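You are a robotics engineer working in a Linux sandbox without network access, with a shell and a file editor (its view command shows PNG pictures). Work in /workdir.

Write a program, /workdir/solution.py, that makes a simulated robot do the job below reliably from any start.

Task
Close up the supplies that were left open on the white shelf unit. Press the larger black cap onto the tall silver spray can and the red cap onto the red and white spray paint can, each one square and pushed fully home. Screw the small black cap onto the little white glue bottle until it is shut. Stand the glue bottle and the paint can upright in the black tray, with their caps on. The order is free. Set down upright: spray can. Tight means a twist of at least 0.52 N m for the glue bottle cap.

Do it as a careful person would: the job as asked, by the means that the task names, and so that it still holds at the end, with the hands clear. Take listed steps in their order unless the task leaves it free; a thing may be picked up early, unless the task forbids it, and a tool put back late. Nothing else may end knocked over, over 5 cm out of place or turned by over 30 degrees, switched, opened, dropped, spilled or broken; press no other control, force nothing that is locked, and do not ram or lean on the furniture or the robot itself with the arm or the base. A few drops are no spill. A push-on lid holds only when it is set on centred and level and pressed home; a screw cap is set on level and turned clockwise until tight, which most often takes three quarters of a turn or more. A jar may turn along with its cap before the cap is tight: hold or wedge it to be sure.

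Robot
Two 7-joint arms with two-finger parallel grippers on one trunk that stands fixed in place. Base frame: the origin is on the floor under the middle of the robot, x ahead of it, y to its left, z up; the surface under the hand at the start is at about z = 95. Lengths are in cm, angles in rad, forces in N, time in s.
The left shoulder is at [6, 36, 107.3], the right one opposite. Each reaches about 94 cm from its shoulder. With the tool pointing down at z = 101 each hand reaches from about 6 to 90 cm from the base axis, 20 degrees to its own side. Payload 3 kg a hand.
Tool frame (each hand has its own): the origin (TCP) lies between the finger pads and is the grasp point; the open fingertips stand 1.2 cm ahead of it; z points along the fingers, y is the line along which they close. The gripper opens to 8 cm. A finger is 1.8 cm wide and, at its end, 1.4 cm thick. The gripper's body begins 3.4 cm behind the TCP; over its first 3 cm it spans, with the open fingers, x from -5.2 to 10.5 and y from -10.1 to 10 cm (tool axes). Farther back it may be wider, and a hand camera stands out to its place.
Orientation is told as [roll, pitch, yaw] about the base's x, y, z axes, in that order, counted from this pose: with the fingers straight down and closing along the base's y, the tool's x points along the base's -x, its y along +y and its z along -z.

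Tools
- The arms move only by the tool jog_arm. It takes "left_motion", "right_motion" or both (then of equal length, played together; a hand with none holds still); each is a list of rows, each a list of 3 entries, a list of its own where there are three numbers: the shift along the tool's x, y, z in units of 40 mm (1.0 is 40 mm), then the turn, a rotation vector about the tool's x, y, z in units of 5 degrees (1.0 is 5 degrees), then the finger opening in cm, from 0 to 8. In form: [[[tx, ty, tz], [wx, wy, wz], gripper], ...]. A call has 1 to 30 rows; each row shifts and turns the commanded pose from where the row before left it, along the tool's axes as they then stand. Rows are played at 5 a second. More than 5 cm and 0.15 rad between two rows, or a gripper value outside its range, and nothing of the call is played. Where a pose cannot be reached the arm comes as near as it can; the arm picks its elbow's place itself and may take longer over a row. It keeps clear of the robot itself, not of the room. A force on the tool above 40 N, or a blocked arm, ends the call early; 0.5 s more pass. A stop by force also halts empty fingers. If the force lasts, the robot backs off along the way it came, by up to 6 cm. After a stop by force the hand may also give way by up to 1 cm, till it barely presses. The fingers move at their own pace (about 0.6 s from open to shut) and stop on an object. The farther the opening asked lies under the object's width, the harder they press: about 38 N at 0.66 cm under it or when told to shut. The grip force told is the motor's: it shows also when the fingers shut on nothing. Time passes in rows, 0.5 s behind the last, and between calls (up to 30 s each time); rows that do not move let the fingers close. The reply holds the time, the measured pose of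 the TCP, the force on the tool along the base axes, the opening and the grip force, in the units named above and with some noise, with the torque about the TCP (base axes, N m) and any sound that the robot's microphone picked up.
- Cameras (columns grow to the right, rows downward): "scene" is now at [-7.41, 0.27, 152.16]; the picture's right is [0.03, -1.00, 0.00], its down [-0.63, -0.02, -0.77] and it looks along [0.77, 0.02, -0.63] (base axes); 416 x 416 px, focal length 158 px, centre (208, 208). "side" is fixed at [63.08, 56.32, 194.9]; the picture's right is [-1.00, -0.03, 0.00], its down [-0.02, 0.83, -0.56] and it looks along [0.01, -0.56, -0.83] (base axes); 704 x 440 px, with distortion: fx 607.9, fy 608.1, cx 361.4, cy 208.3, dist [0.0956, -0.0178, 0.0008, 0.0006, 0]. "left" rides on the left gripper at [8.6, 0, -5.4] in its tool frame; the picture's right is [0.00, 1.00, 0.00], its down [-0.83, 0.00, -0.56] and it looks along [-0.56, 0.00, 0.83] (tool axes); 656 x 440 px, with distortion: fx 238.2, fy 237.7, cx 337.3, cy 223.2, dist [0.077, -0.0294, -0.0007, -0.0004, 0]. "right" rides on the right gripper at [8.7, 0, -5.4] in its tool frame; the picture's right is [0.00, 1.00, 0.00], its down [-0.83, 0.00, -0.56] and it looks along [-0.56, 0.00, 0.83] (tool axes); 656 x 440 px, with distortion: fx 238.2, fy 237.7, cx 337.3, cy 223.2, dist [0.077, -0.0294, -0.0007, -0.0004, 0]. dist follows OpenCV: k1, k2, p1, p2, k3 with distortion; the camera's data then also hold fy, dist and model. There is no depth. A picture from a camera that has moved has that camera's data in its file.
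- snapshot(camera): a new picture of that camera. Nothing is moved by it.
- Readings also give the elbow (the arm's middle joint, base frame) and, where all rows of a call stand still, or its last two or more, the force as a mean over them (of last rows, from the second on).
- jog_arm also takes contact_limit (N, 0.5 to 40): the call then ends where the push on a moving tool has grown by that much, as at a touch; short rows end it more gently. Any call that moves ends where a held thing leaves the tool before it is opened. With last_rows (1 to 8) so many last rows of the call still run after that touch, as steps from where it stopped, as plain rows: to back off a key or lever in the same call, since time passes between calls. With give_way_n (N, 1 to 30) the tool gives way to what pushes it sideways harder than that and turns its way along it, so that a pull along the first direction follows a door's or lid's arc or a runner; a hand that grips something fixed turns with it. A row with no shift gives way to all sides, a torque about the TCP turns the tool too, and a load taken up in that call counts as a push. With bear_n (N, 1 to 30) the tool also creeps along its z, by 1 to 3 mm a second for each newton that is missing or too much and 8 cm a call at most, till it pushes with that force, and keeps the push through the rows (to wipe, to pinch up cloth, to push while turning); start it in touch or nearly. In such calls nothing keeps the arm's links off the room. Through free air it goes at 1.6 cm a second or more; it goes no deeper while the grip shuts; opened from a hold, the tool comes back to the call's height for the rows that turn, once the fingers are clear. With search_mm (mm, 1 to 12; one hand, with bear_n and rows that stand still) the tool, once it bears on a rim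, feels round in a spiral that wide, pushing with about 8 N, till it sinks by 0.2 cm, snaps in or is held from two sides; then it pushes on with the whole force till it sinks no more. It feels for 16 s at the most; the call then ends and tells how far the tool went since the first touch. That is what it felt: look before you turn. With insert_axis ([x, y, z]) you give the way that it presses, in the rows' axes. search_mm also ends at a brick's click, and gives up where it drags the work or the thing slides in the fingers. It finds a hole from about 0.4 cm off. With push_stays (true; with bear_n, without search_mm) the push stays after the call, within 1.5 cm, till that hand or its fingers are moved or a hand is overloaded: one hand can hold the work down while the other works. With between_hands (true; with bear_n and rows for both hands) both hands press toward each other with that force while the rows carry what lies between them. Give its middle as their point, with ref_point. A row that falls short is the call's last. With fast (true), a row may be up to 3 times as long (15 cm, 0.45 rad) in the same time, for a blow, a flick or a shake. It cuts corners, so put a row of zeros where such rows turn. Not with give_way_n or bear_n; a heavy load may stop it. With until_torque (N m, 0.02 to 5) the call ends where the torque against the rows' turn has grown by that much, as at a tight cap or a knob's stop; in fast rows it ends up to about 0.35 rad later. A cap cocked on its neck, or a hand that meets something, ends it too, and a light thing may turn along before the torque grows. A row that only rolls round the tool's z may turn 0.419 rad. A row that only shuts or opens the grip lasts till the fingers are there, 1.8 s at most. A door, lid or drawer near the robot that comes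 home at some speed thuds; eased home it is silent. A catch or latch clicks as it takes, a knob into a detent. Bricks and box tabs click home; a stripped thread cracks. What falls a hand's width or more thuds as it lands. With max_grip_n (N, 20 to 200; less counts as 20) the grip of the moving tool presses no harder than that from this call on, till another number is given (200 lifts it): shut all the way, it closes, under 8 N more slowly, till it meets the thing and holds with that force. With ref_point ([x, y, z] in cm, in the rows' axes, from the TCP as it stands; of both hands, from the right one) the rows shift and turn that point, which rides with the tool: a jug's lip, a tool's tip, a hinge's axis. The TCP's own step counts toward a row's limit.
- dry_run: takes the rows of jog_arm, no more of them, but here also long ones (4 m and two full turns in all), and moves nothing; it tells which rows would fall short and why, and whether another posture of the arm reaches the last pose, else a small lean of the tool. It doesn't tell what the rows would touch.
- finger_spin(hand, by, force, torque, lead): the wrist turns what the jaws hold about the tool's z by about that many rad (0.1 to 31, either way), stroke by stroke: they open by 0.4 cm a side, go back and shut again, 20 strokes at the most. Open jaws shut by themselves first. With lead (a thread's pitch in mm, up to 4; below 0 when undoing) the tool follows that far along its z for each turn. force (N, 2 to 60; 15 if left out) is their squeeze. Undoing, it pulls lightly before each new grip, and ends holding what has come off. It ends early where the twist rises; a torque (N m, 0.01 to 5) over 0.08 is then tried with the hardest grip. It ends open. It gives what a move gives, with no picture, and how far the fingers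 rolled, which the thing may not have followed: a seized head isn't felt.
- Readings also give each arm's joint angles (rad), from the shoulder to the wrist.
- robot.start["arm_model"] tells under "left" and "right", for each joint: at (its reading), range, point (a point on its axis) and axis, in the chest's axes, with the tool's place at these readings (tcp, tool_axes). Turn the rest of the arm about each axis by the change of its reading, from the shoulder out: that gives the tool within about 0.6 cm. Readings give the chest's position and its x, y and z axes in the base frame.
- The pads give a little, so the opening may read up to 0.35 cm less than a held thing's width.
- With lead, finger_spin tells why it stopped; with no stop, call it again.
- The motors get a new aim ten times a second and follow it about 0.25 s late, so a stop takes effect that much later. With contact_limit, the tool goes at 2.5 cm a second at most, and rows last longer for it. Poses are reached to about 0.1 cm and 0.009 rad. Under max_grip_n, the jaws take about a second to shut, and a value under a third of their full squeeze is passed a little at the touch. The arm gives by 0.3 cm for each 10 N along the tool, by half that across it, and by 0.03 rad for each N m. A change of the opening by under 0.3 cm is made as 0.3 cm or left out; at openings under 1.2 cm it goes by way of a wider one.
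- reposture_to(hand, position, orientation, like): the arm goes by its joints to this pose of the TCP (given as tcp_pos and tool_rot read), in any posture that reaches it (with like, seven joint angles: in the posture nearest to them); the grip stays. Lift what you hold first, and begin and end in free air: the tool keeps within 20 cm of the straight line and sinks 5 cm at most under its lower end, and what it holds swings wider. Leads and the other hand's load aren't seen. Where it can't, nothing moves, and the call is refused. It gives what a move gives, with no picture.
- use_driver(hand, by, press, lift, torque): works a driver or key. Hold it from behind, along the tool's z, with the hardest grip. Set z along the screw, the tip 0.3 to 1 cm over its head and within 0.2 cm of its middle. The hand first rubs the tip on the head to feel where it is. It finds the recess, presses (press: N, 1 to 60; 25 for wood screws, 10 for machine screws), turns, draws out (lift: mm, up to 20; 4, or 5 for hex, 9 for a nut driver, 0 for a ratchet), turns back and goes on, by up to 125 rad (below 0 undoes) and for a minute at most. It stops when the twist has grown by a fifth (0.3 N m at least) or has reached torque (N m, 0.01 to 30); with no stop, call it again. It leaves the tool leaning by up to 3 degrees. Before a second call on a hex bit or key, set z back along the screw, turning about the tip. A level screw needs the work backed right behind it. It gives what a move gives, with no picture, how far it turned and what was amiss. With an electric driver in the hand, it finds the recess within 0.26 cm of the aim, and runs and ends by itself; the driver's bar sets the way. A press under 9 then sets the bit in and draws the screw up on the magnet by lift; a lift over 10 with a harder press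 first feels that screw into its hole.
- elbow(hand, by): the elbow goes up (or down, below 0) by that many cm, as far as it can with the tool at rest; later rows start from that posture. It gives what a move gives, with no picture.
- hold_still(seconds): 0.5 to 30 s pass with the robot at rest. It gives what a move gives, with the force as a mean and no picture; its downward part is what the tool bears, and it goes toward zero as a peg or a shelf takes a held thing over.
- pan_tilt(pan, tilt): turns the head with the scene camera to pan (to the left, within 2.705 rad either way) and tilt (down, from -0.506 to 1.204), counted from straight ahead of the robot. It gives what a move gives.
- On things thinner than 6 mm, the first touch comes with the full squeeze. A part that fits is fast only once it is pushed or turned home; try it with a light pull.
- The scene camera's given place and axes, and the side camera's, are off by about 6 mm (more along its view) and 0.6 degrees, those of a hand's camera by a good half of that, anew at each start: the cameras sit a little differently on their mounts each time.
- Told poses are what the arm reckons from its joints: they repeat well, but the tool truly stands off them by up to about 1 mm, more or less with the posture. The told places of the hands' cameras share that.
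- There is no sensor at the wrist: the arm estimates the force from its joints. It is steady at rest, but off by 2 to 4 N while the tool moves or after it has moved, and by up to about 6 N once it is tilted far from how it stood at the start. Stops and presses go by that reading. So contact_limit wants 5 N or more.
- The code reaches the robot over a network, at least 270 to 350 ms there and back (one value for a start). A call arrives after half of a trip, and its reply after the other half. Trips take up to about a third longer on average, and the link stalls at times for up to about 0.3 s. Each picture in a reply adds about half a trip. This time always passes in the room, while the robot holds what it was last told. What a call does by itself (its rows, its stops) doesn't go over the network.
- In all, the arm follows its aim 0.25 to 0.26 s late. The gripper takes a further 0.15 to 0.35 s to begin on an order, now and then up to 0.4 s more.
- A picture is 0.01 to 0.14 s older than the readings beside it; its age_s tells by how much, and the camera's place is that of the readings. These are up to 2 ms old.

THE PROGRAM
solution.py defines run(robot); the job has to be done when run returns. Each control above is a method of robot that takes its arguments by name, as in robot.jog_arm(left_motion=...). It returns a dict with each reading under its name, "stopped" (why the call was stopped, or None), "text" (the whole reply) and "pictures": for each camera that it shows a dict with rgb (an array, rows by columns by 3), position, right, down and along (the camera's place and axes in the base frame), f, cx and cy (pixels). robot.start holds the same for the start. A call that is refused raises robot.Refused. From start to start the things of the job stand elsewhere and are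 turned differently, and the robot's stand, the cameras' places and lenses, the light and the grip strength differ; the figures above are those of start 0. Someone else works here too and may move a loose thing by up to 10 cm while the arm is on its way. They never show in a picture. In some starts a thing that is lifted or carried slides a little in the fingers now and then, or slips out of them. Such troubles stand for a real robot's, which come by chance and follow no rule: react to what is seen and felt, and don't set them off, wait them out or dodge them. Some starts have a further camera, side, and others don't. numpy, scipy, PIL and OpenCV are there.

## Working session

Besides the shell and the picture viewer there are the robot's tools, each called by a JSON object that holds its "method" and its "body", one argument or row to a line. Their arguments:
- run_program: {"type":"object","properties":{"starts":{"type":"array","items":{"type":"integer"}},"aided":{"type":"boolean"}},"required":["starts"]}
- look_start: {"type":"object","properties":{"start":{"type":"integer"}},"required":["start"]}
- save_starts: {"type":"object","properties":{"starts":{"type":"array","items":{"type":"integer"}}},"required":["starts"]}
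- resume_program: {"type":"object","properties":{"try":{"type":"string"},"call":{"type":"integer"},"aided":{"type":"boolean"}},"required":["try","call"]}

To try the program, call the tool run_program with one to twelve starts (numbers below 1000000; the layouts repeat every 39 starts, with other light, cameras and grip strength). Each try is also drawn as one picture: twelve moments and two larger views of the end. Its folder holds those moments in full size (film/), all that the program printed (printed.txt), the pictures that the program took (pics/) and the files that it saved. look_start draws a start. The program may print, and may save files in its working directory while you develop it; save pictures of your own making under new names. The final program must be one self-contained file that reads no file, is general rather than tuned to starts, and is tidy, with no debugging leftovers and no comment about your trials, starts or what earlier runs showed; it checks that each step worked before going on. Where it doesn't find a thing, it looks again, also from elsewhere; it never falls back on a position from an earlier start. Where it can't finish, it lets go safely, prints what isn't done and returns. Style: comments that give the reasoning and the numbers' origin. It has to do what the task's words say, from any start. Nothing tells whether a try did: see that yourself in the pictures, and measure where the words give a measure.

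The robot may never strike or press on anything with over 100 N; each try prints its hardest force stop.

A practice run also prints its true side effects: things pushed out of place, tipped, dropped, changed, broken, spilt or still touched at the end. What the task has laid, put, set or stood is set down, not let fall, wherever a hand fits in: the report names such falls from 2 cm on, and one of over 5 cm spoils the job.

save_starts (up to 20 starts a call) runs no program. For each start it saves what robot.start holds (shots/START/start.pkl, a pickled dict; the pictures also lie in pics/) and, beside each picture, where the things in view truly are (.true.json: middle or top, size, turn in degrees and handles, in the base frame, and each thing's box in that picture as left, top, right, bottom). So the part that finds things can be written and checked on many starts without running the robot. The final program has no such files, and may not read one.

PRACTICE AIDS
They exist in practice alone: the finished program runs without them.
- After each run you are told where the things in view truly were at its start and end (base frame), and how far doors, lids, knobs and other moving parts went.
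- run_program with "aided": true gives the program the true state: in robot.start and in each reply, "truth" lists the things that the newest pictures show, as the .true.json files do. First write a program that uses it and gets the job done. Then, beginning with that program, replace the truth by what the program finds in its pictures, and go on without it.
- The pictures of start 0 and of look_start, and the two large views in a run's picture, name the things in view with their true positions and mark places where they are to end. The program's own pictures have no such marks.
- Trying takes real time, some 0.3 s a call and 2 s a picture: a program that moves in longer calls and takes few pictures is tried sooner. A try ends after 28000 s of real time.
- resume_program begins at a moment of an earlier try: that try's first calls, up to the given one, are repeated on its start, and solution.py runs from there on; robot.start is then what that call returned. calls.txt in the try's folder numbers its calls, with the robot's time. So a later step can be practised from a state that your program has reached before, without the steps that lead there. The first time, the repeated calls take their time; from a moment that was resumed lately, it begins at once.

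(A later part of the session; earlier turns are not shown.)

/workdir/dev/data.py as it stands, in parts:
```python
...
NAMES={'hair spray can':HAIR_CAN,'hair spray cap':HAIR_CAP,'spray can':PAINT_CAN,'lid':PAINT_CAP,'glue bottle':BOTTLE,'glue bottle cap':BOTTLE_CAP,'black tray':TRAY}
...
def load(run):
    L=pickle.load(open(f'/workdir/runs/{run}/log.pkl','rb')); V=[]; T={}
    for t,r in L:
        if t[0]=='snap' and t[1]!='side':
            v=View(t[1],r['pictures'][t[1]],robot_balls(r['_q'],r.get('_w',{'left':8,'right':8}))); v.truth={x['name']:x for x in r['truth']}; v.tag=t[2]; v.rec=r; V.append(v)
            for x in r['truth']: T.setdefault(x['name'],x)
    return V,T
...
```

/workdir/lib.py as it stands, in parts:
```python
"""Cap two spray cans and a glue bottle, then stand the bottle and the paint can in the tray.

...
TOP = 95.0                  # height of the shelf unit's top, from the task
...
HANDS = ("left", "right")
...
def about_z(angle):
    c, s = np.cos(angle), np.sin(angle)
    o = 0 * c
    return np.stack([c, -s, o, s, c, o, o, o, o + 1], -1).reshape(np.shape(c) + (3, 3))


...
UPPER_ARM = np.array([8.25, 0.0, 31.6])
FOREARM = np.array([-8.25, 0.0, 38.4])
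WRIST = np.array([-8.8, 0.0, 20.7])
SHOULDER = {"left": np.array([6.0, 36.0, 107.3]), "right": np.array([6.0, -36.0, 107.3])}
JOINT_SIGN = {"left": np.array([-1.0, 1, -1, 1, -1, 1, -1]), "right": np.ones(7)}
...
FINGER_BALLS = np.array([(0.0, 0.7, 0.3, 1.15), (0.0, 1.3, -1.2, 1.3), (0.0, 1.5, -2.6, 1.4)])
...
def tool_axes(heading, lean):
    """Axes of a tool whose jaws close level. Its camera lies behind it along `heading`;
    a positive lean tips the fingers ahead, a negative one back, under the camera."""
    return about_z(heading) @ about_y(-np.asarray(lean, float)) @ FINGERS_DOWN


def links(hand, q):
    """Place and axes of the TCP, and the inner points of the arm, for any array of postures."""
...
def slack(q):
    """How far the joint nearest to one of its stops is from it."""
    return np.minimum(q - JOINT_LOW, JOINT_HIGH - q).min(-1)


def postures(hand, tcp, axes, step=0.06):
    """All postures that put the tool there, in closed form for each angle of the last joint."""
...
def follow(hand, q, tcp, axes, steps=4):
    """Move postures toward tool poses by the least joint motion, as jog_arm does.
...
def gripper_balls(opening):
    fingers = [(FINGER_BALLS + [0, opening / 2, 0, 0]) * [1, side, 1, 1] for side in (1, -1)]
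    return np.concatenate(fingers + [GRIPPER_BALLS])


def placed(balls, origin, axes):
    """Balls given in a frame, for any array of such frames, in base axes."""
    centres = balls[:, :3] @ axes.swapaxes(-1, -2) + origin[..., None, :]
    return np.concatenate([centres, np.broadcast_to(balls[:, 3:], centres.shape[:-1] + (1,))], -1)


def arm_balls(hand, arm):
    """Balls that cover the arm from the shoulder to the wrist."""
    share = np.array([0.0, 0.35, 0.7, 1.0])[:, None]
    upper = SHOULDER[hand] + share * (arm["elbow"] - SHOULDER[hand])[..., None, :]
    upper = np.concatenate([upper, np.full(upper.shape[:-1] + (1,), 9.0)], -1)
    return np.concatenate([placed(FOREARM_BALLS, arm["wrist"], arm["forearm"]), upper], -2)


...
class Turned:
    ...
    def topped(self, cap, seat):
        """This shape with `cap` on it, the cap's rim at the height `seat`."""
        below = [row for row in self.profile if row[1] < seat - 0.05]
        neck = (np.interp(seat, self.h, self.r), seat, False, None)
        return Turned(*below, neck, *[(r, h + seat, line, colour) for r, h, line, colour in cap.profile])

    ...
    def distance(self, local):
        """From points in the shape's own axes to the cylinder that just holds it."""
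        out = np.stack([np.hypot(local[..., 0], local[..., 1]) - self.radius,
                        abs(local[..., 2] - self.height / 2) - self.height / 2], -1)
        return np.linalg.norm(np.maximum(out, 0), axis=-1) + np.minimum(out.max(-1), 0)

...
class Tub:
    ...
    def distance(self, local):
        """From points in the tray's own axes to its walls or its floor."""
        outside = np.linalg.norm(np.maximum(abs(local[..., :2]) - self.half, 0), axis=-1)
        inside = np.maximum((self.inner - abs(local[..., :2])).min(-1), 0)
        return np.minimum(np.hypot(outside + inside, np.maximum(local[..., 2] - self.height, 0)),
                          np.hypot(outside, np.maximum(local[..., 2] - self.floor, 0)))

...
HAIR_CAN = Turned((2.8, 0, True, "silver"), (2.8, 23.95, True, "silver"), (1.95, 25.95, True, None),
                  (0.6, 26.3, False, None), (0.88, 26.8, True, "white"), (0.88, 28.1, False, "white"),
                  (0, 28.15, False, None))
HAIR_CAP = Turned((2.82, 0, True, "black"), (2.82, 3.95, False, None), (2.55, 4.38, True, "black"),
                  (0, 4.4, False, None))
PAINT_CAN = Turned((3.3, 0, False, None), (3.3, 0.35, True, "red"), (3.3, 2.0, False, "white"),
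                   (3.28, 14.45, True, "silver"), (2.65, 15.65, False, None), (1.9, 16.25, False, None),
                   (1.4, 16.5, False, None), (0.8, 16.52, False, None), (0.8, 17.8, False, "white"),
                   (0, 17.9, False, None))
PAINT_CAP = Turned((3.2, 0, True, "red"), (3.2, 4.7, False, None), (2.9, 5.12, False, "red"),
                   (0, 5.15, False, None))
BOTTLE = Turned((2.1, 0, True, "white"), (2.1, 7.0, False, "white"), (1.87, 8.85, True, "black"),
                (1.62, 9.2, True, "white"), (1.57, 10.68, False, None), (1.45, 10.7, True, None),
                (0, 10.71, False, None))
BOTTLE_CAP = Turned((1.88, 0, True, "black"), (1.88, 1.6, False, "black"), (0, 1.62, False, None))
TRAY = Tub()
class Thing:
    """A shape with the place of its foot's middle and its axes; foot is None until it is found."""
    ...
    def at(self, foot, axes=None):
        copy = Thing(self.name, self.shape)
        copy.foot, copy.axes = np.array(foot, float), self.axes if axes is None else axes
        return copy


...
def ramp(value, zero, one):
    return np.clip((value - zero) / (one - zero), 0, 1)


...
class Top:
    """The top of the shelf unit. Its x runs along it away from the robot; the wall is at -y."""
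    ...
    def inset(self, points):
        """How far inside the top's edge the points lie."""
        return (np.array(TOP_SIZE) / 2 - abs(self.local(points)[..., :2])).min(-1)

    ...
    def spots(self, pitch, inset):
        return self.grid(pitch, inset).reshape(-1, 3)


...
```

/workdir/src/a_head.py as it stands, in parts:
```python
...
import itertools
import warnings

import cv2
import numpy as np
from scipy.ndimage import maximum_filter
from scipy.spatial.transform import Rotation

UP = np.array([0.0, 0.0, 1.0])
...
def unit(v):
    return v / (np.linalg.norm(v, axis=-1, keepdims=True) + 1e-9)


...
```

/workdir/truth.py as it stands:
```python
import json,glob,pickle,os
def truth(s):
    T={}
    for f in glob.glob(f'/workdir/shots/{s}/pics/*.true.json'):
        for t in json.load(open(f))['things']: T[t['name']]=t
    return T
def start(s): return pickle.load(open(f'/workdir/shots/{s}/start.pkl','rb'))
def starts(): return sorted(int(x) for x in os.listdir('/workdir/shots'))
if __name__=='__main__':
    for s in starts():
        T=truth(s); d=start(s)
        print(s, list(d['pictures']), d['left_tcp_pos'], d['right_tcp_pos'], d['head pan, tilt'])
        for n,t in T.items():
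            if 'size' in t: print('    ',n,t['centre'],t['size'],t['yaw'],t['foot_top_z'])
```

```bash
cd /workdir && tail -22 runs/005_start0/printed.txt | cut -c1-170; echo ====; cut -c1-230 runs/006_start0/printed.txt; echo ====; head -16 runs/007_start0/printed.txt | cut -c1-200; echo; tail -82 runs/008_start0/printed.txt | grep -v "^jog" | cut -c1-130 | awk 'NR%1==0' | sed -n '30,82p'
```

```text
   z [74.38, -4.82, 114.83] F [-0.51, -0.98, 0.28] T [0.02, -0.05, 0.04] w 0.0 ['stops so far: 1, the hardest at 51 N'] 
   TRUE spray can [74.4, -4.8, 103.9] 0 125.0 [95.0, 112.9] 
   TRUE lid [47.5, 7.9, 97.6] 0 -45.0 [95.0, 100.1] 
jog t=109.6 right p=[ 74.34  -4.82 114.35] e=[-0.06 -0.02  0.15] [ 0.01  -0.011  0.003] F=[-0.1, -1.2, 2.4] T=[-0.1, 0.05, 0.2] w=0.0,0.1 q=[2.63, -0.76, -1.85, 1.53, -0.
jog t=111.6 right p=[ 74.33  -4.82 114.35] e=[-0.01  0.    0.  ] [0. 0. 0.] F=[-0.6, -1.2, 1.2] T=[-0.12, 0.0, 0.1] w=8.0,0.0 q=[2.63, -0.76, -1.85, 1.53, -0.96, 0.94, -2
jog t=113.0 right p=[ 72.37  -5.9  122.37] e=[ 0.03 -0.08  0.02] [-0.001  0.001  0.002] F=[0.3, -1.3, 1.7] T=[-0.08, -0.07, 0.02] w=8.0,0.0 q=[2.56, -0.68, -1.73, 1.48, -
rep t=117.5 right p=[ 54.58  -4.82 125.  ] e=[-0.02 -0.02  0.  ] [ 0.003 -0.    -0.001] F=[-0.3, -0.4, -0.5] T=[-0.01, 0.07, 0.15] w=8.0,0.1 q=[0.72, 0.07, -0.15, 1.53, 0
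     like err [-0.007, -0.003, 0.009, 0.003, -0.004, -0.004, -0.001]
jog t=119.9 right p=[ 54.57  -4.84 102.95] e=[-0.03 -0.04 -0.05] [ 0.005 -0.    -0.004] F=[-0.4, 0.1, 0.8] T=[0.03, -0.16, -0.1] w=8.0,0.1 q=[0.69, 0.13, -0.12, 2.02, 0.0
jog t=122.5 right p=[54.65 -4.81 96.48] e=[ 0.05 -0.01 -0.02] [ 0.     0.002 -0.003] F=[0.9, -0.4, 0.5] T=[0.04, 0.02, -0.08] w=5.66,0.2 q=[0.68, 0.22, -0.11, 2.08, 0.03,
jog t=124.9 right p=[54.65 -4.82 96.5 ] e=[ 0.05 -0.02  0.  ] [ 0.     0.002 -0.003] F=[0.9, -0.4, 0.3] T=[0.04, 0.02, -0.08] w=3.65,37.9 q=[0.68, 0.22, -0.11, 2.08, 0.03
jog t=127.7 right p=[ 54.65  -4.79 109.5 ] e=[0.05 0.01 0.  ] [ 0.     0.002 -0.003] F=[0.2, 0.0, -0.4] T=[-0.03, 0.05, -0.11] w=3.65,37.1 q=[0.67, 0.08, -0.1, 1.92, 0.01
jog t=129.6 right p=[ 55.58   3.22 108.52] e=[-0.02  0.02  0.02] [ 0.     0.002 -0.003] F=[0.6, -1.8, -0.1] T=[0.18, 0.04, -0.18] w=3.65,37.6 q=[0.71, 0.25, -0.04, 1.7, 0
   TRUE glue bottle [55.6, 3.2, 100.3] 0 170.0 [95.0, 105.7] 
   TRUE glue bottle cap [55.6, 3.2, 107.8] 0 -45.0 [107.0, 108.6] 
jog t=132.2 right p=[ 55.54   3.17 107.22] e=[-0.06 -0.03  0.02] [ 0.     0.002 -0.003] F=[0.0, -0.7, -0.1] T=[0.05, -0.13, 0.13] w=3.65,37.6 q=[0.71, 0.25, -0.04, 1.73, 
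   z [55.54, 3.18, 107.19] F [-0.46, -1.07, 1.96] T [0.06, -0.13, 0.12] w 3.65 ['stops so far: 1, the hardest at 51 N'] 
   z [55.58, 3.19, 107.19] F [-0.49, -1.23, 5.55] T [0.0, -0.16, 0.14] w 3.65 ['stops so far: 1, the hardest at 51 N'] 
   z [55.63, 3.2, 107.2] F [-0.47, -1.16, 7.08] T [0.0, -0.23, 0.12] w 3.65 ['stops so far: 1, the hardest at 51 N'] 
   z [55.65, 3.21, 107.2] F [0.05, -1.72, 10.55] T [0.05, -0.25, 0.1] w 3.65 ['stops so far: 1, the hardest at 51 N'] 
   TRUE glue bottle [55.7, 3.2, 100.4] 1 170.0 [95.0, 105.7] 
   TRUE glue bottle cap [55.7, 3.2, 106.5] 1 -45.0 [105.7, 107.3] 
====
   z [55.67, 3.21, 107.21] F [1.79, 0.31, 7.86] T [0.0, -0.23, 0.11] w 3.65  
   TRUE glue bottle [55.8, 3.2, 100.4] 0 159.0 [95.0, 105.7]  
   TRUE glue bottle cap [55.7, 3.2, 106.5] 1 -56.0 [105.7, 107.3]  
   z [55.55, 3.2, 106.25] F [0.14, -0.47, 0.49] T [-0.07, 0.15, 0.05] w 3.65  
   z [55.65, 3.18, 106.25] F [-0.23, -0.49, 7.99] T [-0.2, 0.08, 0.07] w 3.65  
   z [55.67, 3.16, 106.24] F [0.48, -0.39, 8.14] T [-0.4, 0.04, 0.13] w 3.65  
   TRUE glue bottle [55.7, 3.2, 100.4] 0 149.0 [95.0, 105.7]  
   TRUE glue bottle cap [55.7, 3.2, 105.5] 0 -91.0 [104.7, 106.3]  
   z [55.68, 3.15, 106.23] F [-0.39, -1.79, 7.04] T [0.15, 0.02, 0.06] w 3.65  
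   z [55.7, 3.19, 106.22] F [1.48, -1.04, 8.43] T [-0.05, 0.11, 0.01] w 3.65  
   z [55.71, 3.15, 106.21] F [2.07, -0.99, 7.85] T [-0.21, 0.15, 0.03] w 3.65  
   TRUE glue bottle [55.7, 3.2, 100.4] 0 146.0 [95.0, 105.7]  
   TRUE glue bottle cap [55.7, 3.2, 105.5] 0 -125.0 [104.7, 106.3]  
   z [55.72, 3.16, 106.2] F [-0.39, -2.22, 8.09] T [-0.21, -0.08, 0.02] w 3.65  
   z [55.71, 3.15, 106.19] F [0.83, -1.09, 8.29] T [-0.2, -0.09, -0.09] w 3.65  
   z [55.72, 3.15, 106.18] F [0.88, -0.98, 8.43] T [-0.21, -0.06, -0.12] w 3.65  
   TRUE glue bottle [55.7, 3.2, 100.4] 0 138.0 [95.0, 105.7]  
   TRUE glue bottle cap [55.7, 3.2, 105.5] 0 -160.0 [104.7, 106.3]  
   z [55.69, 3.18, 106.17] F [-0.1, -0.63, 7.6] T [-0.12, -0.02, 0.09] w 3.65  
   z [55.7, 3.15, 106.16] F [0.05, -1.98, 7.83] T [-0.04, 0.01, -0.01] w 3.65  
   z [55.69, 3.13, 106.14] F [1.22, -1.85, 7.57] T [-0.16, 0.04, -0.02] w 3.65  
   TRUE glue bottle [55.7, 3.2, 100.4] 0 130.0 [95.0, 105.7]  
   TRUE glue bottle cap [55.7, 3.2, 105.4] 0 166.0 [104.6, 106.3]  
   z [55.7, 3.11, 106.13] F [1.3, -1.65, 7.09] T [-0.32, 0.01, -0.07] w 3.65  
finger_spin t=189.7 right p=[ 55.65   3.22 106.13] e=[-0.05  0.11  0.  ] [-0.003 -0.004 -2.227] F=[0.3, -0.2, 0.7] T=[0.09, 0.01, 0.01] w=5.66,0.1 q=[0.64, 0.26, 0.04, 1.75, -0.01, 1.13, -0.32]  ['fingers rolled: 3.002', 'strokes:
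   TRUE glue bottle [55.7, 3.3, 100.3] 0 -41.0 [95.0, 105.7]  
   TRUE glue bottle cap [55.7, 3.3, 105.4] 0 -18.0 [104.6, 106.2]  
finger_spin t=208.4 right p=[ 55.66   3.04 106.13] e=[ 0.01 -0.18  0.  ] [-0.003 -0.007  0.912] F=[-0.6, -1.3, 0.5] T=[-0.07, -0.07, 0.17] w=5.6,0.0 q=[0.66, 0.26, 0.01, 1.76, -0.0, 1.12, 0.58]  ['fingers rolled: 3.002', 'strokes:
   TRUE glue bottle [55.8, 3.2, 100.3] 0 147.0 [95.0, 105.7]  
   TRUE glue bottle cap [55.8, 3.2, 105.4] 0 170.0 [104.6, 106.2]  
====
jog t=211.8 right p=[ 55.65   3.12 106.08] e=[-0.03  0.07 -0.06] [ 0.002  0.002 -0.005] F=[-0.1, -0.7, 0.0] T=[-0.05, -0.1, 0.02] w=8.0,0.0 q=[0.52, 0.26, 0.17, 1.75, -0.05, 1.13, -0.87]  
jog t=213.7 right p=[ 55.65   3.12 106.08] e=[-0.03  0.07 -0.06] [ 0.     0.002 -0.002] F=[-0.1, -0.7, 0.1] T=[-0.05, -0.07, 0.03] w=3.65,37.7 q=[0.52, 0.26, 0.17, 1.75, -0.05, 1.13, -0.87]  
   z [55.68, 3.11, 106.07] F [-1.7, -1.38, 13.92] T [-0.26, -0.01, 0.0] w 3.65  
   z [55.72, 3.12, 106.07] F [-1.12, -1.49, 15.58] T [-0.17, 0.26, -0.11] w 3.65  
   z [55.67, 3.13, 106.07] F [-0.53, -1.38, 15.96] T [-0.01, 0.02, 0.13] w 3.65  
   z [55.7, 3.09, 106.06] F [0.87, -0.82, 13.94] T [0.08, 0.16, -0.09] w 3.65  
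   TRUE glue bottle [55.7, 3.1, 100.4] 0 145.0 [95.0, 105.7]  
   TRUE glue bottle cap [55.7, 3.1, 105.4] 1 143.0 [104.6, 106.2]  
   z [55.77, 3.11, 106.03] F [-1.45, -3.99, 27.56] T [0.21, 0.28, 0.04] w 3.65  
   z [55.76, 3.1, 106.0] F [-1.59, -3.45, 30.82] T [-0.08, 0.16, -0.02] w 3.65  
   z [55.76, 3.11, 105.99] F [0.29, -3.98, 30.02] T [-0.22, 0.12, -0.01] w 3.65  
   z [55.77, 3.12, 105.98] F [-0.83, -4.39, 30.04] T [-0.04, -0.1, -0.18] w 3.65  
   TRUE glue bottle [55.8, 3.2, 100.4] 0 145.0 [95.0, 105.7]  
   TRUE glue bottle cap [55.8, 3.2, 105.4] 0 115.0 [104.6, 106.2]  
jog t=228.4 right p=[ 55.68   3.13 107.21] e=[-0.09  0.01 -1.77] [-0.004  0.016  0.001] F=[0.6, -0.6, -1.3] T=[0.02, 0.02, -0.08] w=3.65,37.7 q=[0.59, 0.26, 0.09, 1.73, -0.02, 1.16, 0.07]  
   TRUE glue bottle [55.6, 3.1, 101.5] 1 145.0 [96.2, 106.9]  

        L [0.73, 0.43, -0.35] [0.0, -1.0, 3.0] roll 0.475
   z [55.23, -4.84, 128.23] F [-0.37, -2.08, 0.57] T [-0.41, -0.25, 0.04] w 3.65  
        L [0.74, 0.45, -0.4] [0.0, -0.7, 3.7] roll 0.375
   z [55.24, -4.84, 128.25] F [-0.44, -3.36, 0.66] T [-0.19, -0.06, 0.04] w 3.65  
        L [0.69, 0.37, -0.36] [0.5, -0.3, 4.2] roll 0.276
   TRUE glue bottle [55.1, -4.8, 122.7] 1 138.0 [117.3, 128.1]  
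   TRUE glue bottle cap [55.2, -4.8, 127.6] 1 36.0 [126.8, 128.5]  
   z [55.2, -4.87, 128.25] F [0.2, -2.69, 0.76] T [-0.33, 0.0, -0.08] w 3.65  
        L [0.67, 0.32, -0.4] [0.3, 0.0, 4.9] roll 0.176
   z [55.21, -4.84, 128.22] F [-0.63, -2.89, 1.05] T [-0.56, -0.06, 0.14] w 3.65  
        L [0.79, 0.32, -0.55] [0.7, -0.6, 4.5] roll 0.084
   z [55.19, -4.84, 128.22] F [-1.15, -2.44, 0.09] T [-0.43, -0.2, 0.25] w 3.65  
        L [0.91, 0.23, -0.76] [0.9, 0.3, 4.8] roll -0.014
   TRUE glue bottle [55.1, -4.8, 122.7] 0 136.0 [117.3, 128.1]  
   TRUE glue bottle cap [55.1, -4.8, 127.6] 1 20.0 [126.8, 128.4]  
   z [55.23, -4.81, 128.25] F [-1.3, -2.38, 0.66] T [-0.18, -0.15, 0.35] w 3.65  
        L [0.68, 0.3, -0.84] [0.8, 0.5, 3.9] roll -0.11
   z [55.24, -4.79, 128.29] F [1.9, -1.52, 0.95] T [-0.09, -0.11, 0.48] w 3.65  
        L [0.55, 0.11, -0.91] [-1.2, 0.5, 3.4] roll -0.211
   z [55.18, -4.84, 128.29] F [0.85, -2.47, 0.3] T [-0.16, -0.05, 0.51] w 3.65  
        L [0.5, 0.05, -1.05] [-0.4, 0.6, 4.1] roll -0.309
   TRUE glue bottle [55.0, -4.8, 122.7] 1 133.0 [117.3, 128.1]  
   TRUE glue bottle cap [55.0, -4.8, 127.6] 0 7.0 [126.8, 128.4]  
   z [55.22, -4.75, 128.3] F [0.85, -1.98, 0.28] T [0.02, -0.03, 0.62] w 3.65  
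        L [0.46, 0.15, -1.1] [-0.3, -1.3, 3.7] roll -0.401
   z [55.22, -4.8, 128.3] F [-0.04, -1.06, -0.36] T [-0.27, -0.05, 0.55] w 3.65  
        L [0.52, 0.13, -0.97] [0.3, -0.7, 3.5] roll -0.508
   z [55.23, -4.83, 128.26] F [0.45, -2.64, -0.07] T [-0.17, -0.14, 0.66] w 3.65  
        L [0.49, 0.17, -1.19] [0.2, 0.6, 3.5] roll -0.608
   TRUE glue bottle [55.1, -4.7, 122.7] 1 118.0 [117.3, 128.1]  
   TRUE glue bottle cap [55.1, -4.7, 127.6] 1 -8.0 [126.8, 128.4]  
   z [55.24, -4.9, 128.29] F [1.26, -2.99, 0.51] T [-0.1, 0.15, 0.77] w 3.65  
        L [0.54, 0.22, -1.38] [0.1, -0.3, 4.1] roll -0.704
   z [55.22, -4.89, 128.31] F [0.13, -3.55, 0.41] T [-0.11, -0.21, 0.95] w 3.65  
        L [0.19, 0.03, -1.54] [0.4, 0.4, 4.6] roll -0.799
   z [55.23, -4.9, 128.31] F [1.32, -2.6, 0.62] T [-0.19, 0.09, 0.78] w 3.68  
        L [0.32, 0.16, -1.36] [1.0, 0.2, 4.0] roll -0.902
   TRUE glue bottle [55.1, -4.7, 122.7] 1 118.0 [117.3, 128.1]  
   TRUE glue bottle cap [55.1, -4.7, 127.6] 1 -18.0 [126.8, 128.5]  
   z [55.19, -4.85, 128.3] F [-0.82, -2.32, 1.06] T [-0.04, 0.12, 0.56] w 3.68  
        L [0.46, 0.27, -1.09] [2.4, -1.1, 2.8] roll -1.007
   z [55.16, -4.77, 128.32] F [-1.79, -2.35, 0.68] T [-0.33, 0.27, 0.62] w 3.65  
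        L [0.43, 0.22, -1.33] [3.3, -0.5, 2.8] roll -1.108
   z [55.16, -4.8, 128.33] F [-1.35, -2.4, 0.18] T [-0.18, -0.04, 0.75] w 3.65  
        L [0.35, 0.31, -1.33] [2.7, -0.5, 3.0] roll -1.203
   TRUE glue bottle [55.1, -4.7, 122.7] 1 118.0 [117.3, 128.1]  
   TRUE glue bottle cap [55.1, -4.7, 127.6] 1 -18.0 [126.8, 128.4]  
   z [55.14, -4.69, 128.33] F [-3.37, -2.15, 1.16] T [0.13, 0.06, 0.78] w 3.65  
        L [0.26, 0.38, -1.52] [3.8, -1.3, 2.8] roll -1.295
   z [55.12, -4.64, 128.32] F [-3.44, 0.82, -0.25] T [-0.07, -0.19, 0.7] w 3.68  
        L [0.47, 0.51, -1.32] [4.3, -2.5, 1.7] roll -1.403
```

```bash
cd /workdir && python3 - <<'E'
from truth import *
import numpy as np
print({tuple(start(s)['chest position']) for s in range(39)}, {str(start(s)['chest axes']) for s in range(39)})
print({(n,tuple(t['size']),tuple(t['foot_top_z'])) for s in range(39) for n,t in truth(s).items() if 'size' in t})
print(np.array([start(s)['left_tcp_pos']+start(s)['right_tcp_pos']+start(s)['head pan, tilt'] for s in range(39)]).min(0),np.array([start(s)['left_tcp_pos']+start(s)['right_tcp_pos']+start(s)['head pan, tilt'] for s in range(39)]).max(0))
from lib import *
import time
rng=np.random.default_rng(0)
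for h in HANDS:
    q=np.array(start(0)[h+'_joint angles']); a=links(h,q); print(a['tcp'],start(0)[h+'_tcp_pos'])
    t=time.time(); Q=postures(h,a['tcp'],a['axes']); print(len(Q),time.time()-t, abs(links(h,Q)['tcp']-a['tcp']).max(), abs(links(h,Q)['axes']-a['axes']).max(), np.linalg.norm(Q-q,axis=1).min())
    t=time.time(); Q2,ok=follow(h,Q,a['tcp']+[3,2,-2],about_z(.2)@a['axes']); print(ok.mean(),time.time()-t,abs(links(h,Q2)['tcp']-a['tcp']-[3,2,-2])[ok].max())
E
```

```text
{(0.0, -0.0, 107.29), (0.0, 0.01, 107.3), (-0.01, -0.01, 107.29), (-0.01, 0.0, 107.3), (0.01, -0.0, 107.31), (-0.01, -0.02, 107.31), (-0.01, -0.02, 107.3), (-0.01, -0.01, 107.32), (0.0, 0.02, 107.31), (0.0, 0.02, 107.3), (0.01, -0.01, 107.32), (0.02, -0.0, 107.3), (0.01, 0.01, 107.31), (-0.0, 0.01, 107.29), (-0.01, -0.0, 107.29), (-0.01, 0.01, 107.31), (-0.01, 0.01, 107.3), (0.0, 0.0, 107.3), (-0.01, 0.0, 107.32), (-0.0, -0.01, 107.29), (-0.01, -0.02, 107.29), (0.01, -0.01, 107.3), (0.01, 0.0, 107.32), (0.0, -0.01, 107.32), (0.02, 0.0, 107.29), (0.02, 0.01, 107.3), (-0.01, 0.01, 107.28), (-0.0, 0.01, 107.31)} {'[[1.0, 0.0, 0.0], [0.0, 1.0, 0.0], [0.0, 0.0, 1.0]]', '[[1.0, 0.0004, 0.0], [-0.0004, 1.0, 0.0], [0.0, 0.0, 1.0]]'}
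{('glue bottle', (4.2, 4.2, 10.7), (95.0, 105.7)), ('glue bottle cap', (3.8, 3.8, 1.6), (95.0, 96.6)), ('hair spray can', (5.6, 5.6, 26.3), (95.0, 121.3)), ('hair spray cap', (6.2, 5.9, 4.4), (95.0, 99.4)), ('black tray', (19.0, 30.0, 7.0), (95.0, 102.0)), ('lid', (6.6, 6.6, 5.1), (95.0, 100.1)), ('spray can', (6.6, 6.6, 17.9), (95.0, 112.9))}
[ 31.14   -4.03  132.43   32.43  -55.36  134.54   -0.674   0.419] [ 55.01   27.81  145.39   53.8    -7.4   144.96    0.148   0.737]
[ 37.85177279  15.74036099 143.63768183] [37.89, 15.76, 143.63]
67 0.0004904270172119141 3.552713678800501e-14 4.4278816724308e-16 0.04544805981341709
1.0 0.0014524459838867188 6.252776074688882e-13
[ 45.26788267 -17.60002038 138.24611638] [45.23, -17.56, 138.27]
67 0.00036072731018066406 4.618527782440651e-14 5.212844045310305e-16 0.14734390091610056
1.0 0.001230478286743164 7.240430477395421e-12
```

```bash
cd /workdir && cat > src/e_plan.py <<'E'
# ---------------------------------------------------------------------------------------------
# Planning
# ---------------------------------------------------------------------------------------------

HEADINGS = np.radians(np.arange(0, 360, 15))
LEAST_GAP = 0.5             # places are known to about 0.2 cm, and poses are reached to 0.1 cm
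PAD = 0.45                  # tool z of the point on the pads that is put on a thing's axis
BACK = 7.5                  # this far back along the fingers, their target is in mid-picture


def load_balls(thing):
    """Rings of small balls that cover a round thing."""
    shape = thing.shape
    rings = [((shape.radius - 0.75) * np.cos(a), (shape.radius - 0.75) * np.sin(a), h, 0.9)
             for h in np.linspace(0.9, shape.height - 0.9, int(shape.height / 3) + 2)
             for a in np.arange(10) * np.pi / 5]
    return placed(np.array(rings), thing.foot, thing.axes)


def tool_balls(opening, load=None):
    return gripper_balls(opening) if load is None else np.r_[gripper_balls(opening), load_balls(load)]


def body_balls(hand, q, tool):
    arm = links(hand, q)
    return np.concatenate([placed(tool, arm["tcp"], arm["axes"]), arm_balls(hand, arm)], -2)


def strain(q):
    """What speaks against a posture: a joint near its stop, an elbow near its straight angle of
    0.47, where the arm can no longer correct outward, and twisted links."""
    cost = 3 * ramp(slack(q), 0.6, 0.2) ** 2 + 3 * ramp(q[..., 3], 1.25, 0.75) ** 2
    return np.where((slack(q) > 0.17) & (q[..., 3] > 0.72), cost + 0.4 * q[..., 2] ** 2 + 0.1 * q[..., 4] ** 2, np.inf)


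class Room:
    """What one arm has to keep clear of: the furniture, the standing things and the balls of the
    other arm. `veil` raises the top, for times when it is not known what stands on it."""

    def __init__(self, top, hand, things, other, veil=0.0):
        self.top, self.hand, self.things, self.other, self.veil = top, hand, things, other, veil

    def gap(self, balls):
        """Least distance of each set of balls from the things and the other arm."""
        centres, radii = balls[..., :3], balls[..., 3]
        gap = np.full(radii.shape, 20.0)
        for thing in self.things:
            gap = np.minimum(gap, thing.shape.distance((centres - thing.foot) @ thing.axes))
        flat = centres.reshape(-1, 3)
        near = self.other[((self.other[:, :3] > flat.min(0) - 22) & (self.other[:, :3] < flat.max(0) + 22)).all(1)]
        if len(near):
            gap = np.minimum(gap, (cdist(flat, near[:, :3]) - near[:, 3]).min(1).reshape(gap.shape) - 1)
        return (gap - radii).min(-1)

    def headroom(self, balls):
        """Least distance of each set of balls from the top, its surroundings and the wall. In the
        pictures the benches beside the top carry things up to 10 cm higher than it, the wall is
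        34 cm behind it, and tall things of other people stand on its far quarter."""
        centres, radii = balls[..., :3], balls[..., 3]
        local, outside = self.top.local(centres), -self.top.inset(centres)
        beside = np.interp(outside, [4, 8, 21, 25], [0, 6, 6, 10]) * (centres[..., 0] > 25)
        level = np.maximum(beside, self.veil * (outside < 6))
        far = np.maximum(26 - local[..., 0], local[..., 2] - 35)
        return (np.minimum(np.minimum(local[..., 2] - level, far), local[..., 1] + 62) - radii).min(-1)

    def arm_gap(self, q, tool):
        """The same for the links behind the gripper, and for the tool against them. Their balls
        are rough, so a centimetre is taken off."""
        body = body_balls(self.hand, q, tool)
        front, limbs = body[..., :len(tool):2, None, :], body[..., len(tool):, :]
        rear = limbs[..., None, len(FOREARM_BALLS):, :]
        own = np.linalg.norm(front[..., :3] - rear[..., :3], axis=-1) - front[..., 3] - rear[..., 3]
        return np.min([self.gap(limbs), self.headroom(limbs), own.min((-1, -2))], 0) - 1

    def station(self, centre, legs, headings=HEADINGS):
        """The best way to work at `centre`. Each leg is a list of stops (TCP, axes, tool balls),
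        given for heading 0 and from the centre, that leads away from the work pose, which is the
        first leg's first stop. Gives None, or the cost, the turn, and the postures along each leg."""
        spin = about_z(headings)
        legs = [[(centre + spin @ tcp, spin @ axes, tool) for tcp, axes, tool in leg] for leg in legs]
        fronts = [placed(tool, tcp, axes) for leg in legs for tcp, axes, tool in leg]
        gap = np.min([np.where(self.headroom(front) > -0.15, self.gap(front), -1) for front in fronts], 0)
        which, starts = [], []
        for k in np.flatnonzero(gap > LEAST_GAP):
            found = postures(self.hand, legs[0][0][0][k], legs[0][0][1][k])
            cost = strain(found)
            best = np.argsort(cost)[:min(12, np.isfinite(cost).sum()):2]
            which += [k] * len(best)
            starts += list(found[best])
        if not which:
            return None
        gap, cost, trails = gap[which], 0, []
        for leg in legs:
            trails.append([])
            q = np.array(starts)
            for tcp, axes, tool in leg:
                q, reached = follow(self.hand, q, tcp[which], axes[which])
                cost = np.maximum(cost, np.where(reached, strain(q), np.inf))
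                gap = np.minimum(gap, self.arm_gap(q, tool))
                trails[-1].append(q)
        cost = np.where(gap > LEAST_GAP, cost + 4 * ramp(gap, 3.0, LEAST_GAP) ** 2, np.inf)
        k = cost.argmin()
        if np.isfinite(cost[k]):
            return Station(cost[k], spin[which[k]], [[q[k] for q in trail] for trail in trails])

    def waypoints(self, start, goal):
        """Postures to go by: above, behind and around both ends and the way between them. The jaws
        stay level and the lean changes evenly, so a load that is upright at both ends stays so."""
        share = np.array([0, 0.25, 0.5, 0.75, 1])[:, None]
        q = start + share * (goal - start)
        arm = links(self.hand, q)
        across = arm["axes"][..., 1]
        rise = arm["axes"][[0, -1], 2]
        leans = np.interp(share[:, 0], [0, 1], np.arctan2(-rise[:, 0], -rise[:, 2]))
        axes = tool_axes(np.arctan2(-across[:, 0], across[:, 1]), leans)
        home = unit((SHOULDER[self.hand] - arm["tcp"]) * [1, 1, 0])
        aside = np.cross(UP, home)
        shifts = [up * UP + back * home + side * aside for up, back, side in (
            (0, 0, 0), (6, 0, 0), (14, 0, 0), (24, 0, 0), (34, 4, 0), (4, 8, 0), (12, 12, 0), (24, 14, 0),
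            (8, 22, 0), (30, 24, 0), (8, 4, 10), (8, 4, -10), (20, 8, 14), (20, 8, -14))]
        q, shifts = np.array([q] * len(shifts)), np.array(shifts)
        for part in (0.25, 0.5, 0.75, 1):
            q, reached = follow(self.hand, q, arm["tcp"] + part * shifts, axes, 3)
        return q[reached & (slack(q) > 0.1)]

    def route(self, start, goal, tool, load=None):
        """Postures that lead from start to goal by straight moves of the joints, or None.
        A* over the waypoints, which tests an edge only once it is the most promising one."""
        def gaps(q):
            arm = links(self.hand, q)
            front = placed(tool, arm["tcp"], arm["axes"])
            gap = np.min([self.gap(front), self.headroom(front) + 1, self.arm_gap(q, tool)], 0)
            if load is None:
                return gap
            # A load stays over the top, and within 15 degrees of upright.
            upright = (arm["axes"] @ load.axes[:, 2])[:, 2] > min(0.966, tilted - 0.01)
            return np.where(upright, np.minimum(gap, self.top.inset(arm["tcp"]) + 3), -np.inf)

        tilted = 1 if load is None else (links(self.hand, start)["axes"] @ load.axes[:, 2])[2]
        least = min(LEAST_GAP, gaps(start[None])[0] - 0.2)
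        nodes = self.waypoints(start, goal)
        nodes = np.r_[[start, goal], nodes[gaps(nodes) > max(least, 0.8)]]
        length = cdist(nodes, nodes) + 0.2
        queue, paths = [(0.0, 0.0, 0, 0, True)], {}
        while queue:
            _, cost, node, parent, tested = heapq.heappop(queue)
            if node in paths:
                continue
            if not tested:
                # 0.025 rad move the tool by about 2 cm at full reach.
                gap = gaps(np.linspace(nodes[parent], nodes[node], int(length[parent, node] / 0.025))[1:])
                if gap.min() > least:
                    cost += 0.05 * (np.maximum(4 - gap, 0) ** 2).sum()
                    heapq.heappush(queue, (cost + 1.3 * length[node, 1], cost, node, parent, True))
                continue
            paths[node] = paths.get(parent, []) + [nodes[node]]
            if node == 1:
                return paths[node]
            for onward in range(len(nodes)):
                further = cost + length[node, onward]
                heapq.heappush(queue, (further + 1.3 * length[onward, 1], further, onward, node, False))


def grip(thing, lean):
    """The thing in the axes of a tool that holds it by its top, as deep as the palm allows."""
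    shape, axes = thing.shape, tool_axes(0.0, lean)
    radius = shape.r[shape.h > shape.height - 2].max()
    # The small cap is only 1.6 cm high. The palm lies 3.4 cm behind the TCP and keeps 0.35 cm off.
    depth = min(0.6 if radius < 2 else 1.7, (3.05 + PAD - radius * abs(np.sin(lean))) / np.cos(lean))
    return thing.at(PAD * UP - (shape.height - depth) * UP @ axes, axes.T)


def grip_width(load):
    """The width of a load between the pads."""
    return 2 * np.interp((PAD * UP - load.foot) @ load.axes[:, 2], load.shape.h, load.shape.r)


def wide(load):
    """The opening that passes a load with 0.8 cm to spare on each side."""
    return min(grip_width(load) + 1.6, 8.0)


def legs_at(load, rise):
    """The two ways to where a load stands: empty along the fingers, and loaded from `rise` above."""
    axes = load.axes.T
    tcp, empty, full = -axes @ load.foot, tool_balls(wide(load)), tool_balls(grip_width(load), load)
    return [[(tcp - back * axes[:, 2], axes, empty) for back in np.linspace(0, BACK, 4)],
            [(tcp + height * UP, axes, full) for height in np.linspace(2.0, rise, int(rise / 3) + 1)]]


E
python3 - <<'E'
import re
p='/workdir/src/a_head.py'; s=open(p).read()
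s=s.replace("import warnings\n","import warnings\nfrom collections import namedtuple\n").replace("from scipy.spatial.transform","from scipy.spatial.distance import cdist\nfrom scipy.spatial.transform")
open(p,'w').write(s)
p='/workdir/src/e_plan.py'; s=open(p).read()
s=s.replace('''in mid-picture

''','''in mid-picture

Station = namedtuple("Station", "cost spin trails")

''',1)
open(p,'w').write(s)
E
```

```text
(no output)
```

```bash
cd /workdir && python3 - <<'E'
p='/workdir/src/e_plan.py'; s=open(p).read()
s=s.replace('''        spin = about_z(headings)
        legs = [[(centre''','''        spin = about_z(headings)
        for tcp, axes, _ in (leg[-1] for leg in legs):
            # The wrist lies on a circle about the tool's z; its nearest point has to be in reach.
            span = np.einsum("ni,nij->nj", SHOULDER[self.hand] - centre - spin @ tcp, spin @ axes)
            spin = spin[np.hypot(np.hypot(span[:, 0], span[:, 1]) + WRIST[0], span[:, 2] + WRIST[2]) < ARM_LENGTH]
        if not len(spin):
            return None
        legs = [[(centre''')
open(p,'w').write(s)
p='/workdir/src/b_arm.py'; s=open(p).read()
s=s.replace('''SHOULDER = {"left"''','''ARM_LENGTH = np.linalg.norm(UPPER_ARM) + np.linalg.norm(FOREARM)
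SHOULDER = {"left"''',1)
open(p,'w').write(s)
E
cat > src/f_world.py <<'E'
# ---------------------------------------------------------------------------------------------
# What is known, and how each thing is best carried
# ---------------------------------------------------------------------------------------------

# In the order of the search: what is hard to mistake comes first and then rules out its place.
SHAPES = {"red cap": PAINT_CAP, "black cap": HAIR_CAP, "paint can": PAINT_CAN, "tray": TRAY,
          "silver can": HAIR_CAN, "glue bottle": BOTTLE, "glue cap": BOTTLE_CAP}
# What each cap belongs on, and the height of the cap's rim when it is home, from close pictures.
SEATS = {"black cap": ("silver can", 25.8), "red cap": ("paint can", 14.7), "glue cap": ("glue bottle", 9.5)}
STROKE = 2.0                # one turning stroke of the wrist; its range allows this with room to spare
LEANS = np.radians([0, -15, 15, -30, 30, -40, -50, -60, -70])
PARKED = {hand: (np.array([30.0, 48 * side, 138]), tool_axes(0.35 * side, 0.0))
          for hand, side in zip(HANDS, (1, -1))}

Goal = namedtuple("Goal", "cost foot")
Visit = namedtuple("Visit", "cost foot station")
Carry = namedtuple("Carry", "cost hand load pick")


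def other(hand):
    return HANDS[1 - HANDS.index(hand)]


def easiest(hand, tcp, axes):
    """The least strained posture for a pose in free air, or None."""
    found = postures(hand, tcp, axes, 0.02)
    if len(found) and np.isfinite(strain(found).min()):
        return found[strain(found).argmin()]


def stroke_leg(tcp, axes, tool):
    return [(tcp, axes @ about_z(angle), tool) for angle in np.linspace(0, STROKE, 7)]


class World:
    """The top, the things that stand on it, and what each hand holds, in that tool's axes."""

    def __init__(self, top):
        self.top, self.things = top, {}
        self.load = dict.fromkeys(HANDS)
        self.parking = {hand: easiest(hand, *PARKED[hand]) for hand in HANDS}

    def room(self, hand, skip=(), balls=None, veil=0.0):
        """The room for one hand, the other being parked unless its balls are given."""
        if balls is None:
            balls = body_balls(other(hand), self.parking[other(hand)], tool_balls(8.0))
        return Room(self.top, hand, [t for t in self.things.values() if t.name not in skip], balls, veil)

    def in_tray(self, thing):
        tray = self.things["tray"]
        return (abs((thing.foot - tray.foot) @ tray.axes)[:2] < TRAY.inner).all()

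    def crowding(self, feet, thing, among):
        """How far the thing would stand from its nearest neighbour at each of the places."""
        gaps = [t.shape.distance((feet + 0.5 * UP - t.foot) @ t.axes) for t in among if t.name != thing.name]
        return np.min(gaps + [np.full(len(feet), 30.0)], 0) - thing.shape.radius

    def tray_goals(self, thing, hand):
        """Places on the tray's floor; good ones are near the arm and away from walls and neighbours."""
        tray, paint = self.things["tray"], self.things.get("paint can")
        half = TRAY.inner - thing.shape.radius - 1.0
        local = np.array([(x, y, TRAY.floor) for x in np.linspace(-half[0], half[0], 5)
                          for y in np.linspace(-half[1], half[1], 9)])
        feet = tray.foot + local @ tray.axes.T
        neighbours = [t for t in self.things.values() if t is not tray]
        if thing.name == "glue bottle" and not self.in_tray(paint):
            # The can is harder to bring in, so the place nearest to an arm is kept for it.
            distance = cdist(feet, list(SHOULDER.values())).min(1)
            neighbours.append(paint.at(feet[distance.argmin()] * 0.85 + tray.foot * 0.15))
        gap = self.crowding(feet, thing, neighbours)
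        cost = (ramp((half - abs(local[:, :2])).min(1), 2.0, 0) + ramp(gap, 4.0, 1.0)
                + 0.12 * np.maximum(np.linalg.norm(feet - SHOULDER[hand], axis=1) - 70, 0))
        return [Goal(cost[k], feet[k]) for k in np.argsort(cost) if gap[k] > 1.0][:14]

    def free_goals(self, thing, near):
        """Roomy places on the top, well within an arm's reach and not far from `near`."""
        feet = self.top.spots(3.0, 6.0)
        gap = self.crowding(feet, thing, self.things.values())
        tall = self.crowding(feet, thing, [t for t in self.things.values() if t.shape.height > 12])
        reach = cdist(feet, list(SHOULDER.values())).min(1)
        cost = (2 * ramp(gap, 8, 2) + 3 * ramp(tall, 16, 6) + 0.02 * np.linalg.norm(feet - near, axis=1)
                + 0.2 * np.maximum(abs(reach - 56) - 10, 0))
        goals = []
        for k in np.argsort(cost):
            if gap[k] > 2 and all(np.linalg.norm(feet[k] - goal.foot) > 5 for goal in goals):
                goals.append(Goal(cost[k], feet[k]))
        return goals[:8]

    def set_down_visit(self, hand, load, goals, limit=np.inf):
        """The best of the goals to stand a load on, or None if none costs less than `limit`."""
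        room, best = self.room(hand, [load.name]), None
        for goal in goals:
            if goal.cost < limit:
                rise = TRAY.height + 1.5 if goal.foot[2] > TOP + 0.3 else 3.5
                station = room.station(goal.foot, legs_at(load, rise))
                if station and goal.cost + station.cost < limit:
                    best = Visit(goal.cost + station.cost, goal.foot, station)
                    limit = best.cost
        return best

    def cap_visit(self, hand, load):
        """How to bring a held cap onto its can or bottle, or None."""
        name, seat = SEATS[load.name]
        can = self.things[name]
        legs = legs_at(load, can.shape.height - seat + 1.0)
        (tcp, axes, _), (hover, _, full) = legs[0][0], legs[1][-1]
        # With the can's top at this place in the tool's axes, the camera sees all of it past the cap.
        lookout = (can.shape.height - seat - 1) * UP - axes @ [4.0, 0, 8.9]
        legs[1].append((lookout + max(hover[2] - lookout[2], 0) * UP, axes, full))
        if name == "glue bottle":
            stroke = stroke_leg(tcp, axes, full)
            legs.append(stroke + [(tcp + 4 * UP, *stroke[-1][1:])])
        foot = can.foot + seat * UP
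        station = self.room(hand, [load.name, name]).station(foot, legs)
        return station and Visit(station.cost, foot, station)

    def carry(self, name, delivery, leans=LEANS):
        """The best hand and grip to take a thing so that `delivery` can be made with it, or None.
        A round thing may be turned to any heading on the way, but the lean of the grip stays."""
        thing, best, limit = self.things[name], None, np.inf
        for lean, hand in itertools.product(leans, HANDS):
            cost, load = 1.5 * lean ** 2 + 0.5 * abs(lean), grip(thing, lean)
            rise = TRAY.height + 1.5 if self.in_tray(thing) else 3.5
            pick = cost < limit and self.room(hand, [name]).station(thing.foot, legs_at(load, rise))
            place = pick and cost + pick.cost < limit and delivery(hand, load)
            if place and cost + pick.cost + place.cost < limit:
                limit = cost + pick.cost + place.cost
                best = Carry(limit, hand, load, Visit(pick.cost, thing.foot, pick))
        return best

    def meeting(self, hand, load):
        """Where one hand can turn the cap of the bottle that it holds while the other has the body.
        Gives both visits and the second hand's grip, or None. That hand comes in nearly level, its
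        camera underneath and so out of the first one's way, which takes 9.5 cm under the bottle."""
        helper = other(hand)
        axes = tool_axes(0.0, np.radians(80))
        body = load.at(PAD * UP - 3.5 * UP @ axes, axes.T)      # the middle of the straight wall
        tcp, axes, _ = legs_at(load, 2.0)[0][0]
        tool = tool_balls(grip_width(load) + 1.6, load)
        feet = np.concatenate([self.top.spots(7.0, 5.0) + height * UP for height in (9.5, 16, 24)])
        near, far = (np.linalg.norm(feet - SHOULDER[h], axis=1) for h in (hand, helper))
        cost = (0.15 * np.maximum(abs(near - 54) - 8, 0) + 0.15 * np.maximum(abs(far - 66) - 10, 0)
                + 0.15 * (feet[:, 2] - TOP) + 2 * ramp(self.crowding(feet, load, self.things.values()), 16, 4))
        best, limit = None, np.inf
        for k in np.argsort(cost)[:40]:
            turn = cost[k] < limit and self.room(hand).station(feet[k], [stroke_leg(tcp, axes, tool)])
            if turn and cost[k] + turn.cost < limit:
                swept = body_balls(hand, np.array(turn.trails[0]), tool_balls(4.0)[2 * len(FINGER_BALLS):])
                hold = self.room(helper, balls=swept.reshape(-1, 4)).station(feet[k], legs_at(body, 2.0)[:1])
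                if hold and cost[k] + turn.cost + hold.cost < limit:
                    limit = cost[k] + turn.cost + hold.cost
                    best = Visit(limit, feet[k], turn), Visit(limit, feet[k], hold), body
        return best


E
cat src/[a-z]_*.py > lib.py
cat > dev/p1.py <<'E'
from data import *
import sys
L=pickle.load(open('dev/layouts.pkl','rb'))
MAP={'hair spray can':'silver can','hair spray cap':'black cap','spray can':'paint can','lid':'red cap','glue bottle':'glue bottle','glue bottle cap':'glue cap','black tray':'tray'}
def world(s):
    top=Top.__new__(Top); top.middle,top.axes=L[s]['top']; w=World(top)
    for n,(f,a) in L[s]['things'].items(): w.things[MAP[n]]=Thing(MAP[n],NAMES[n]).at(f,a)
    return w
def lean(load): return round(np.degrees(np.arctan2(-load.axes[0,2],-load.axes[2,2])))
def rt(w,hand,a,b,tool,load,skip,balls=None):
    t=time.time(); r=w.room(hand,skip,balls).route(a,b,tool,load); dt=time.time()-t
    if r is None: return '!!NOROUTE'
    room=w.room(hand,skip,balls); Q=np.concatenate([np.linspace(x,y,40) for x,y in zip(r,r[1:])]); A=links(hand,Q)
    g=room.gap(placed(tool,A['tcp'],A['axes'])).min()
    return f'{len(r)-1}'+(f'g{g:.1f}' if g<1.5 else '')+(f't{dt:.0f}' if dt>1.5 else '')
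if __name__=='__main__':
  for s in eval(sys.argv[1]):
    w=world(s); out=[]; t0=time.time()
    def pick(c):
        return rt(w,c.hand,w.parking[c.hand],c.pick.station.trails[0][-1],tool_balls(wide(c.load)),None,[])
    def go(c,v,q=None):
        return rt(w,c.hand,c.pick.station.trails[1][-1] if q is None else q,v.station.trails[1][-1],tool_balls(grip_width(c.load),c.load),c.load,[c.load.name])
    def fmt(c): return f'{c.hand[0]}{lean(c.load)}:{c.cost:.1f}'
    for cap in ('glue cap','red cap','black cap'):
        can,seat=SEATS[cap]
        c=w.carry(cap,w.cap_visit,LEANS[:1] if cap=='glue cap' else LEANS)
        if not c and cap=='glue cap':
            b=w.things[can]; goals=w.free_goals(b,b.foot); c=w.carry(can,lambda h,l:w.set_down_visit(h,l,goals))
            if c:
                v=w.set_down_visit(c.hand,c.load,goals); out.append(f'shift {fmt(c)} {pick(c)},{go(c,v)}'); w.things[can]=b.at(v.foot)
                c=w.carry(cap,w.cap_visit,LEANS[:1])
        if not c: out.append('!!'+cap); continue
        v=w.cap_visit(c.hand,c.load); out.append(f'{cap[0]} {fmt(c)} {pick(c)},{go(c,v)}')
        b=w.things[can]; b.shape=b.shape.topped(w.things.pop(cap).shape,seat)
        if cap=='glue cap':
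            load=grip(b,0); del w.things[can]; m=w.meeting(c.hand,load)
            if not m: out.append('!!meet')
            else:
                tool=tool_balls(3.7,load); o=other(c.hand)
                r1=rt(w,c.hand,v.station.trails[2][-1],m[0].station.trails[0][0],tool,load,[])
                r2=rt(w,o,w.parking[o],m[1].station.trails[0][-1],tool_balls(6),None,[],body_balls(c.hand,m[0].station.trails[0][0],tool))
                out.append(f'm {m[0].cost:.1f}z{m[0].foot[2]:.0f} {r1},{r2}')
                v=w.set_down_visit(c.hand,load,w.free_goals(b,m[0].foot)); b=b.at(v.foot)
            w.things[can]=b
    for n in ('glue bottle','paint can'):
        b=w.things[n]; d=lambda h,l:w.set_down_visit(h,l,w.tray_goals(b,h)); c=w.carry(n,d)
        if not c: out.append('!!tray '+n); continue
        v=d(c.hand,c.load); out.append(f'T {fmt(c)} {pick(c)},{go(c,v)}'); w.things[n]=b.at(v.foot)
    print(s,'|'.join(out),f'{time.time()-t0:.0f}s',flush=True)
E
export OMP_NUM_THREADS=1 OPENBLAS_NUM_THREADS=1; (python3 dev/p1.py "range(0,20)" > /tmp/a.txt 2>&1 &  python3 dev/p1.py "range(20,39)" > /tmp/b.txt 2>&1; wait); cat /tmp/a.txt /tmp/b.txt
```

```text
Still running in the background as job /tmp/bash_jobs.1000/d8e10622fd6a (pid 3598).
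```

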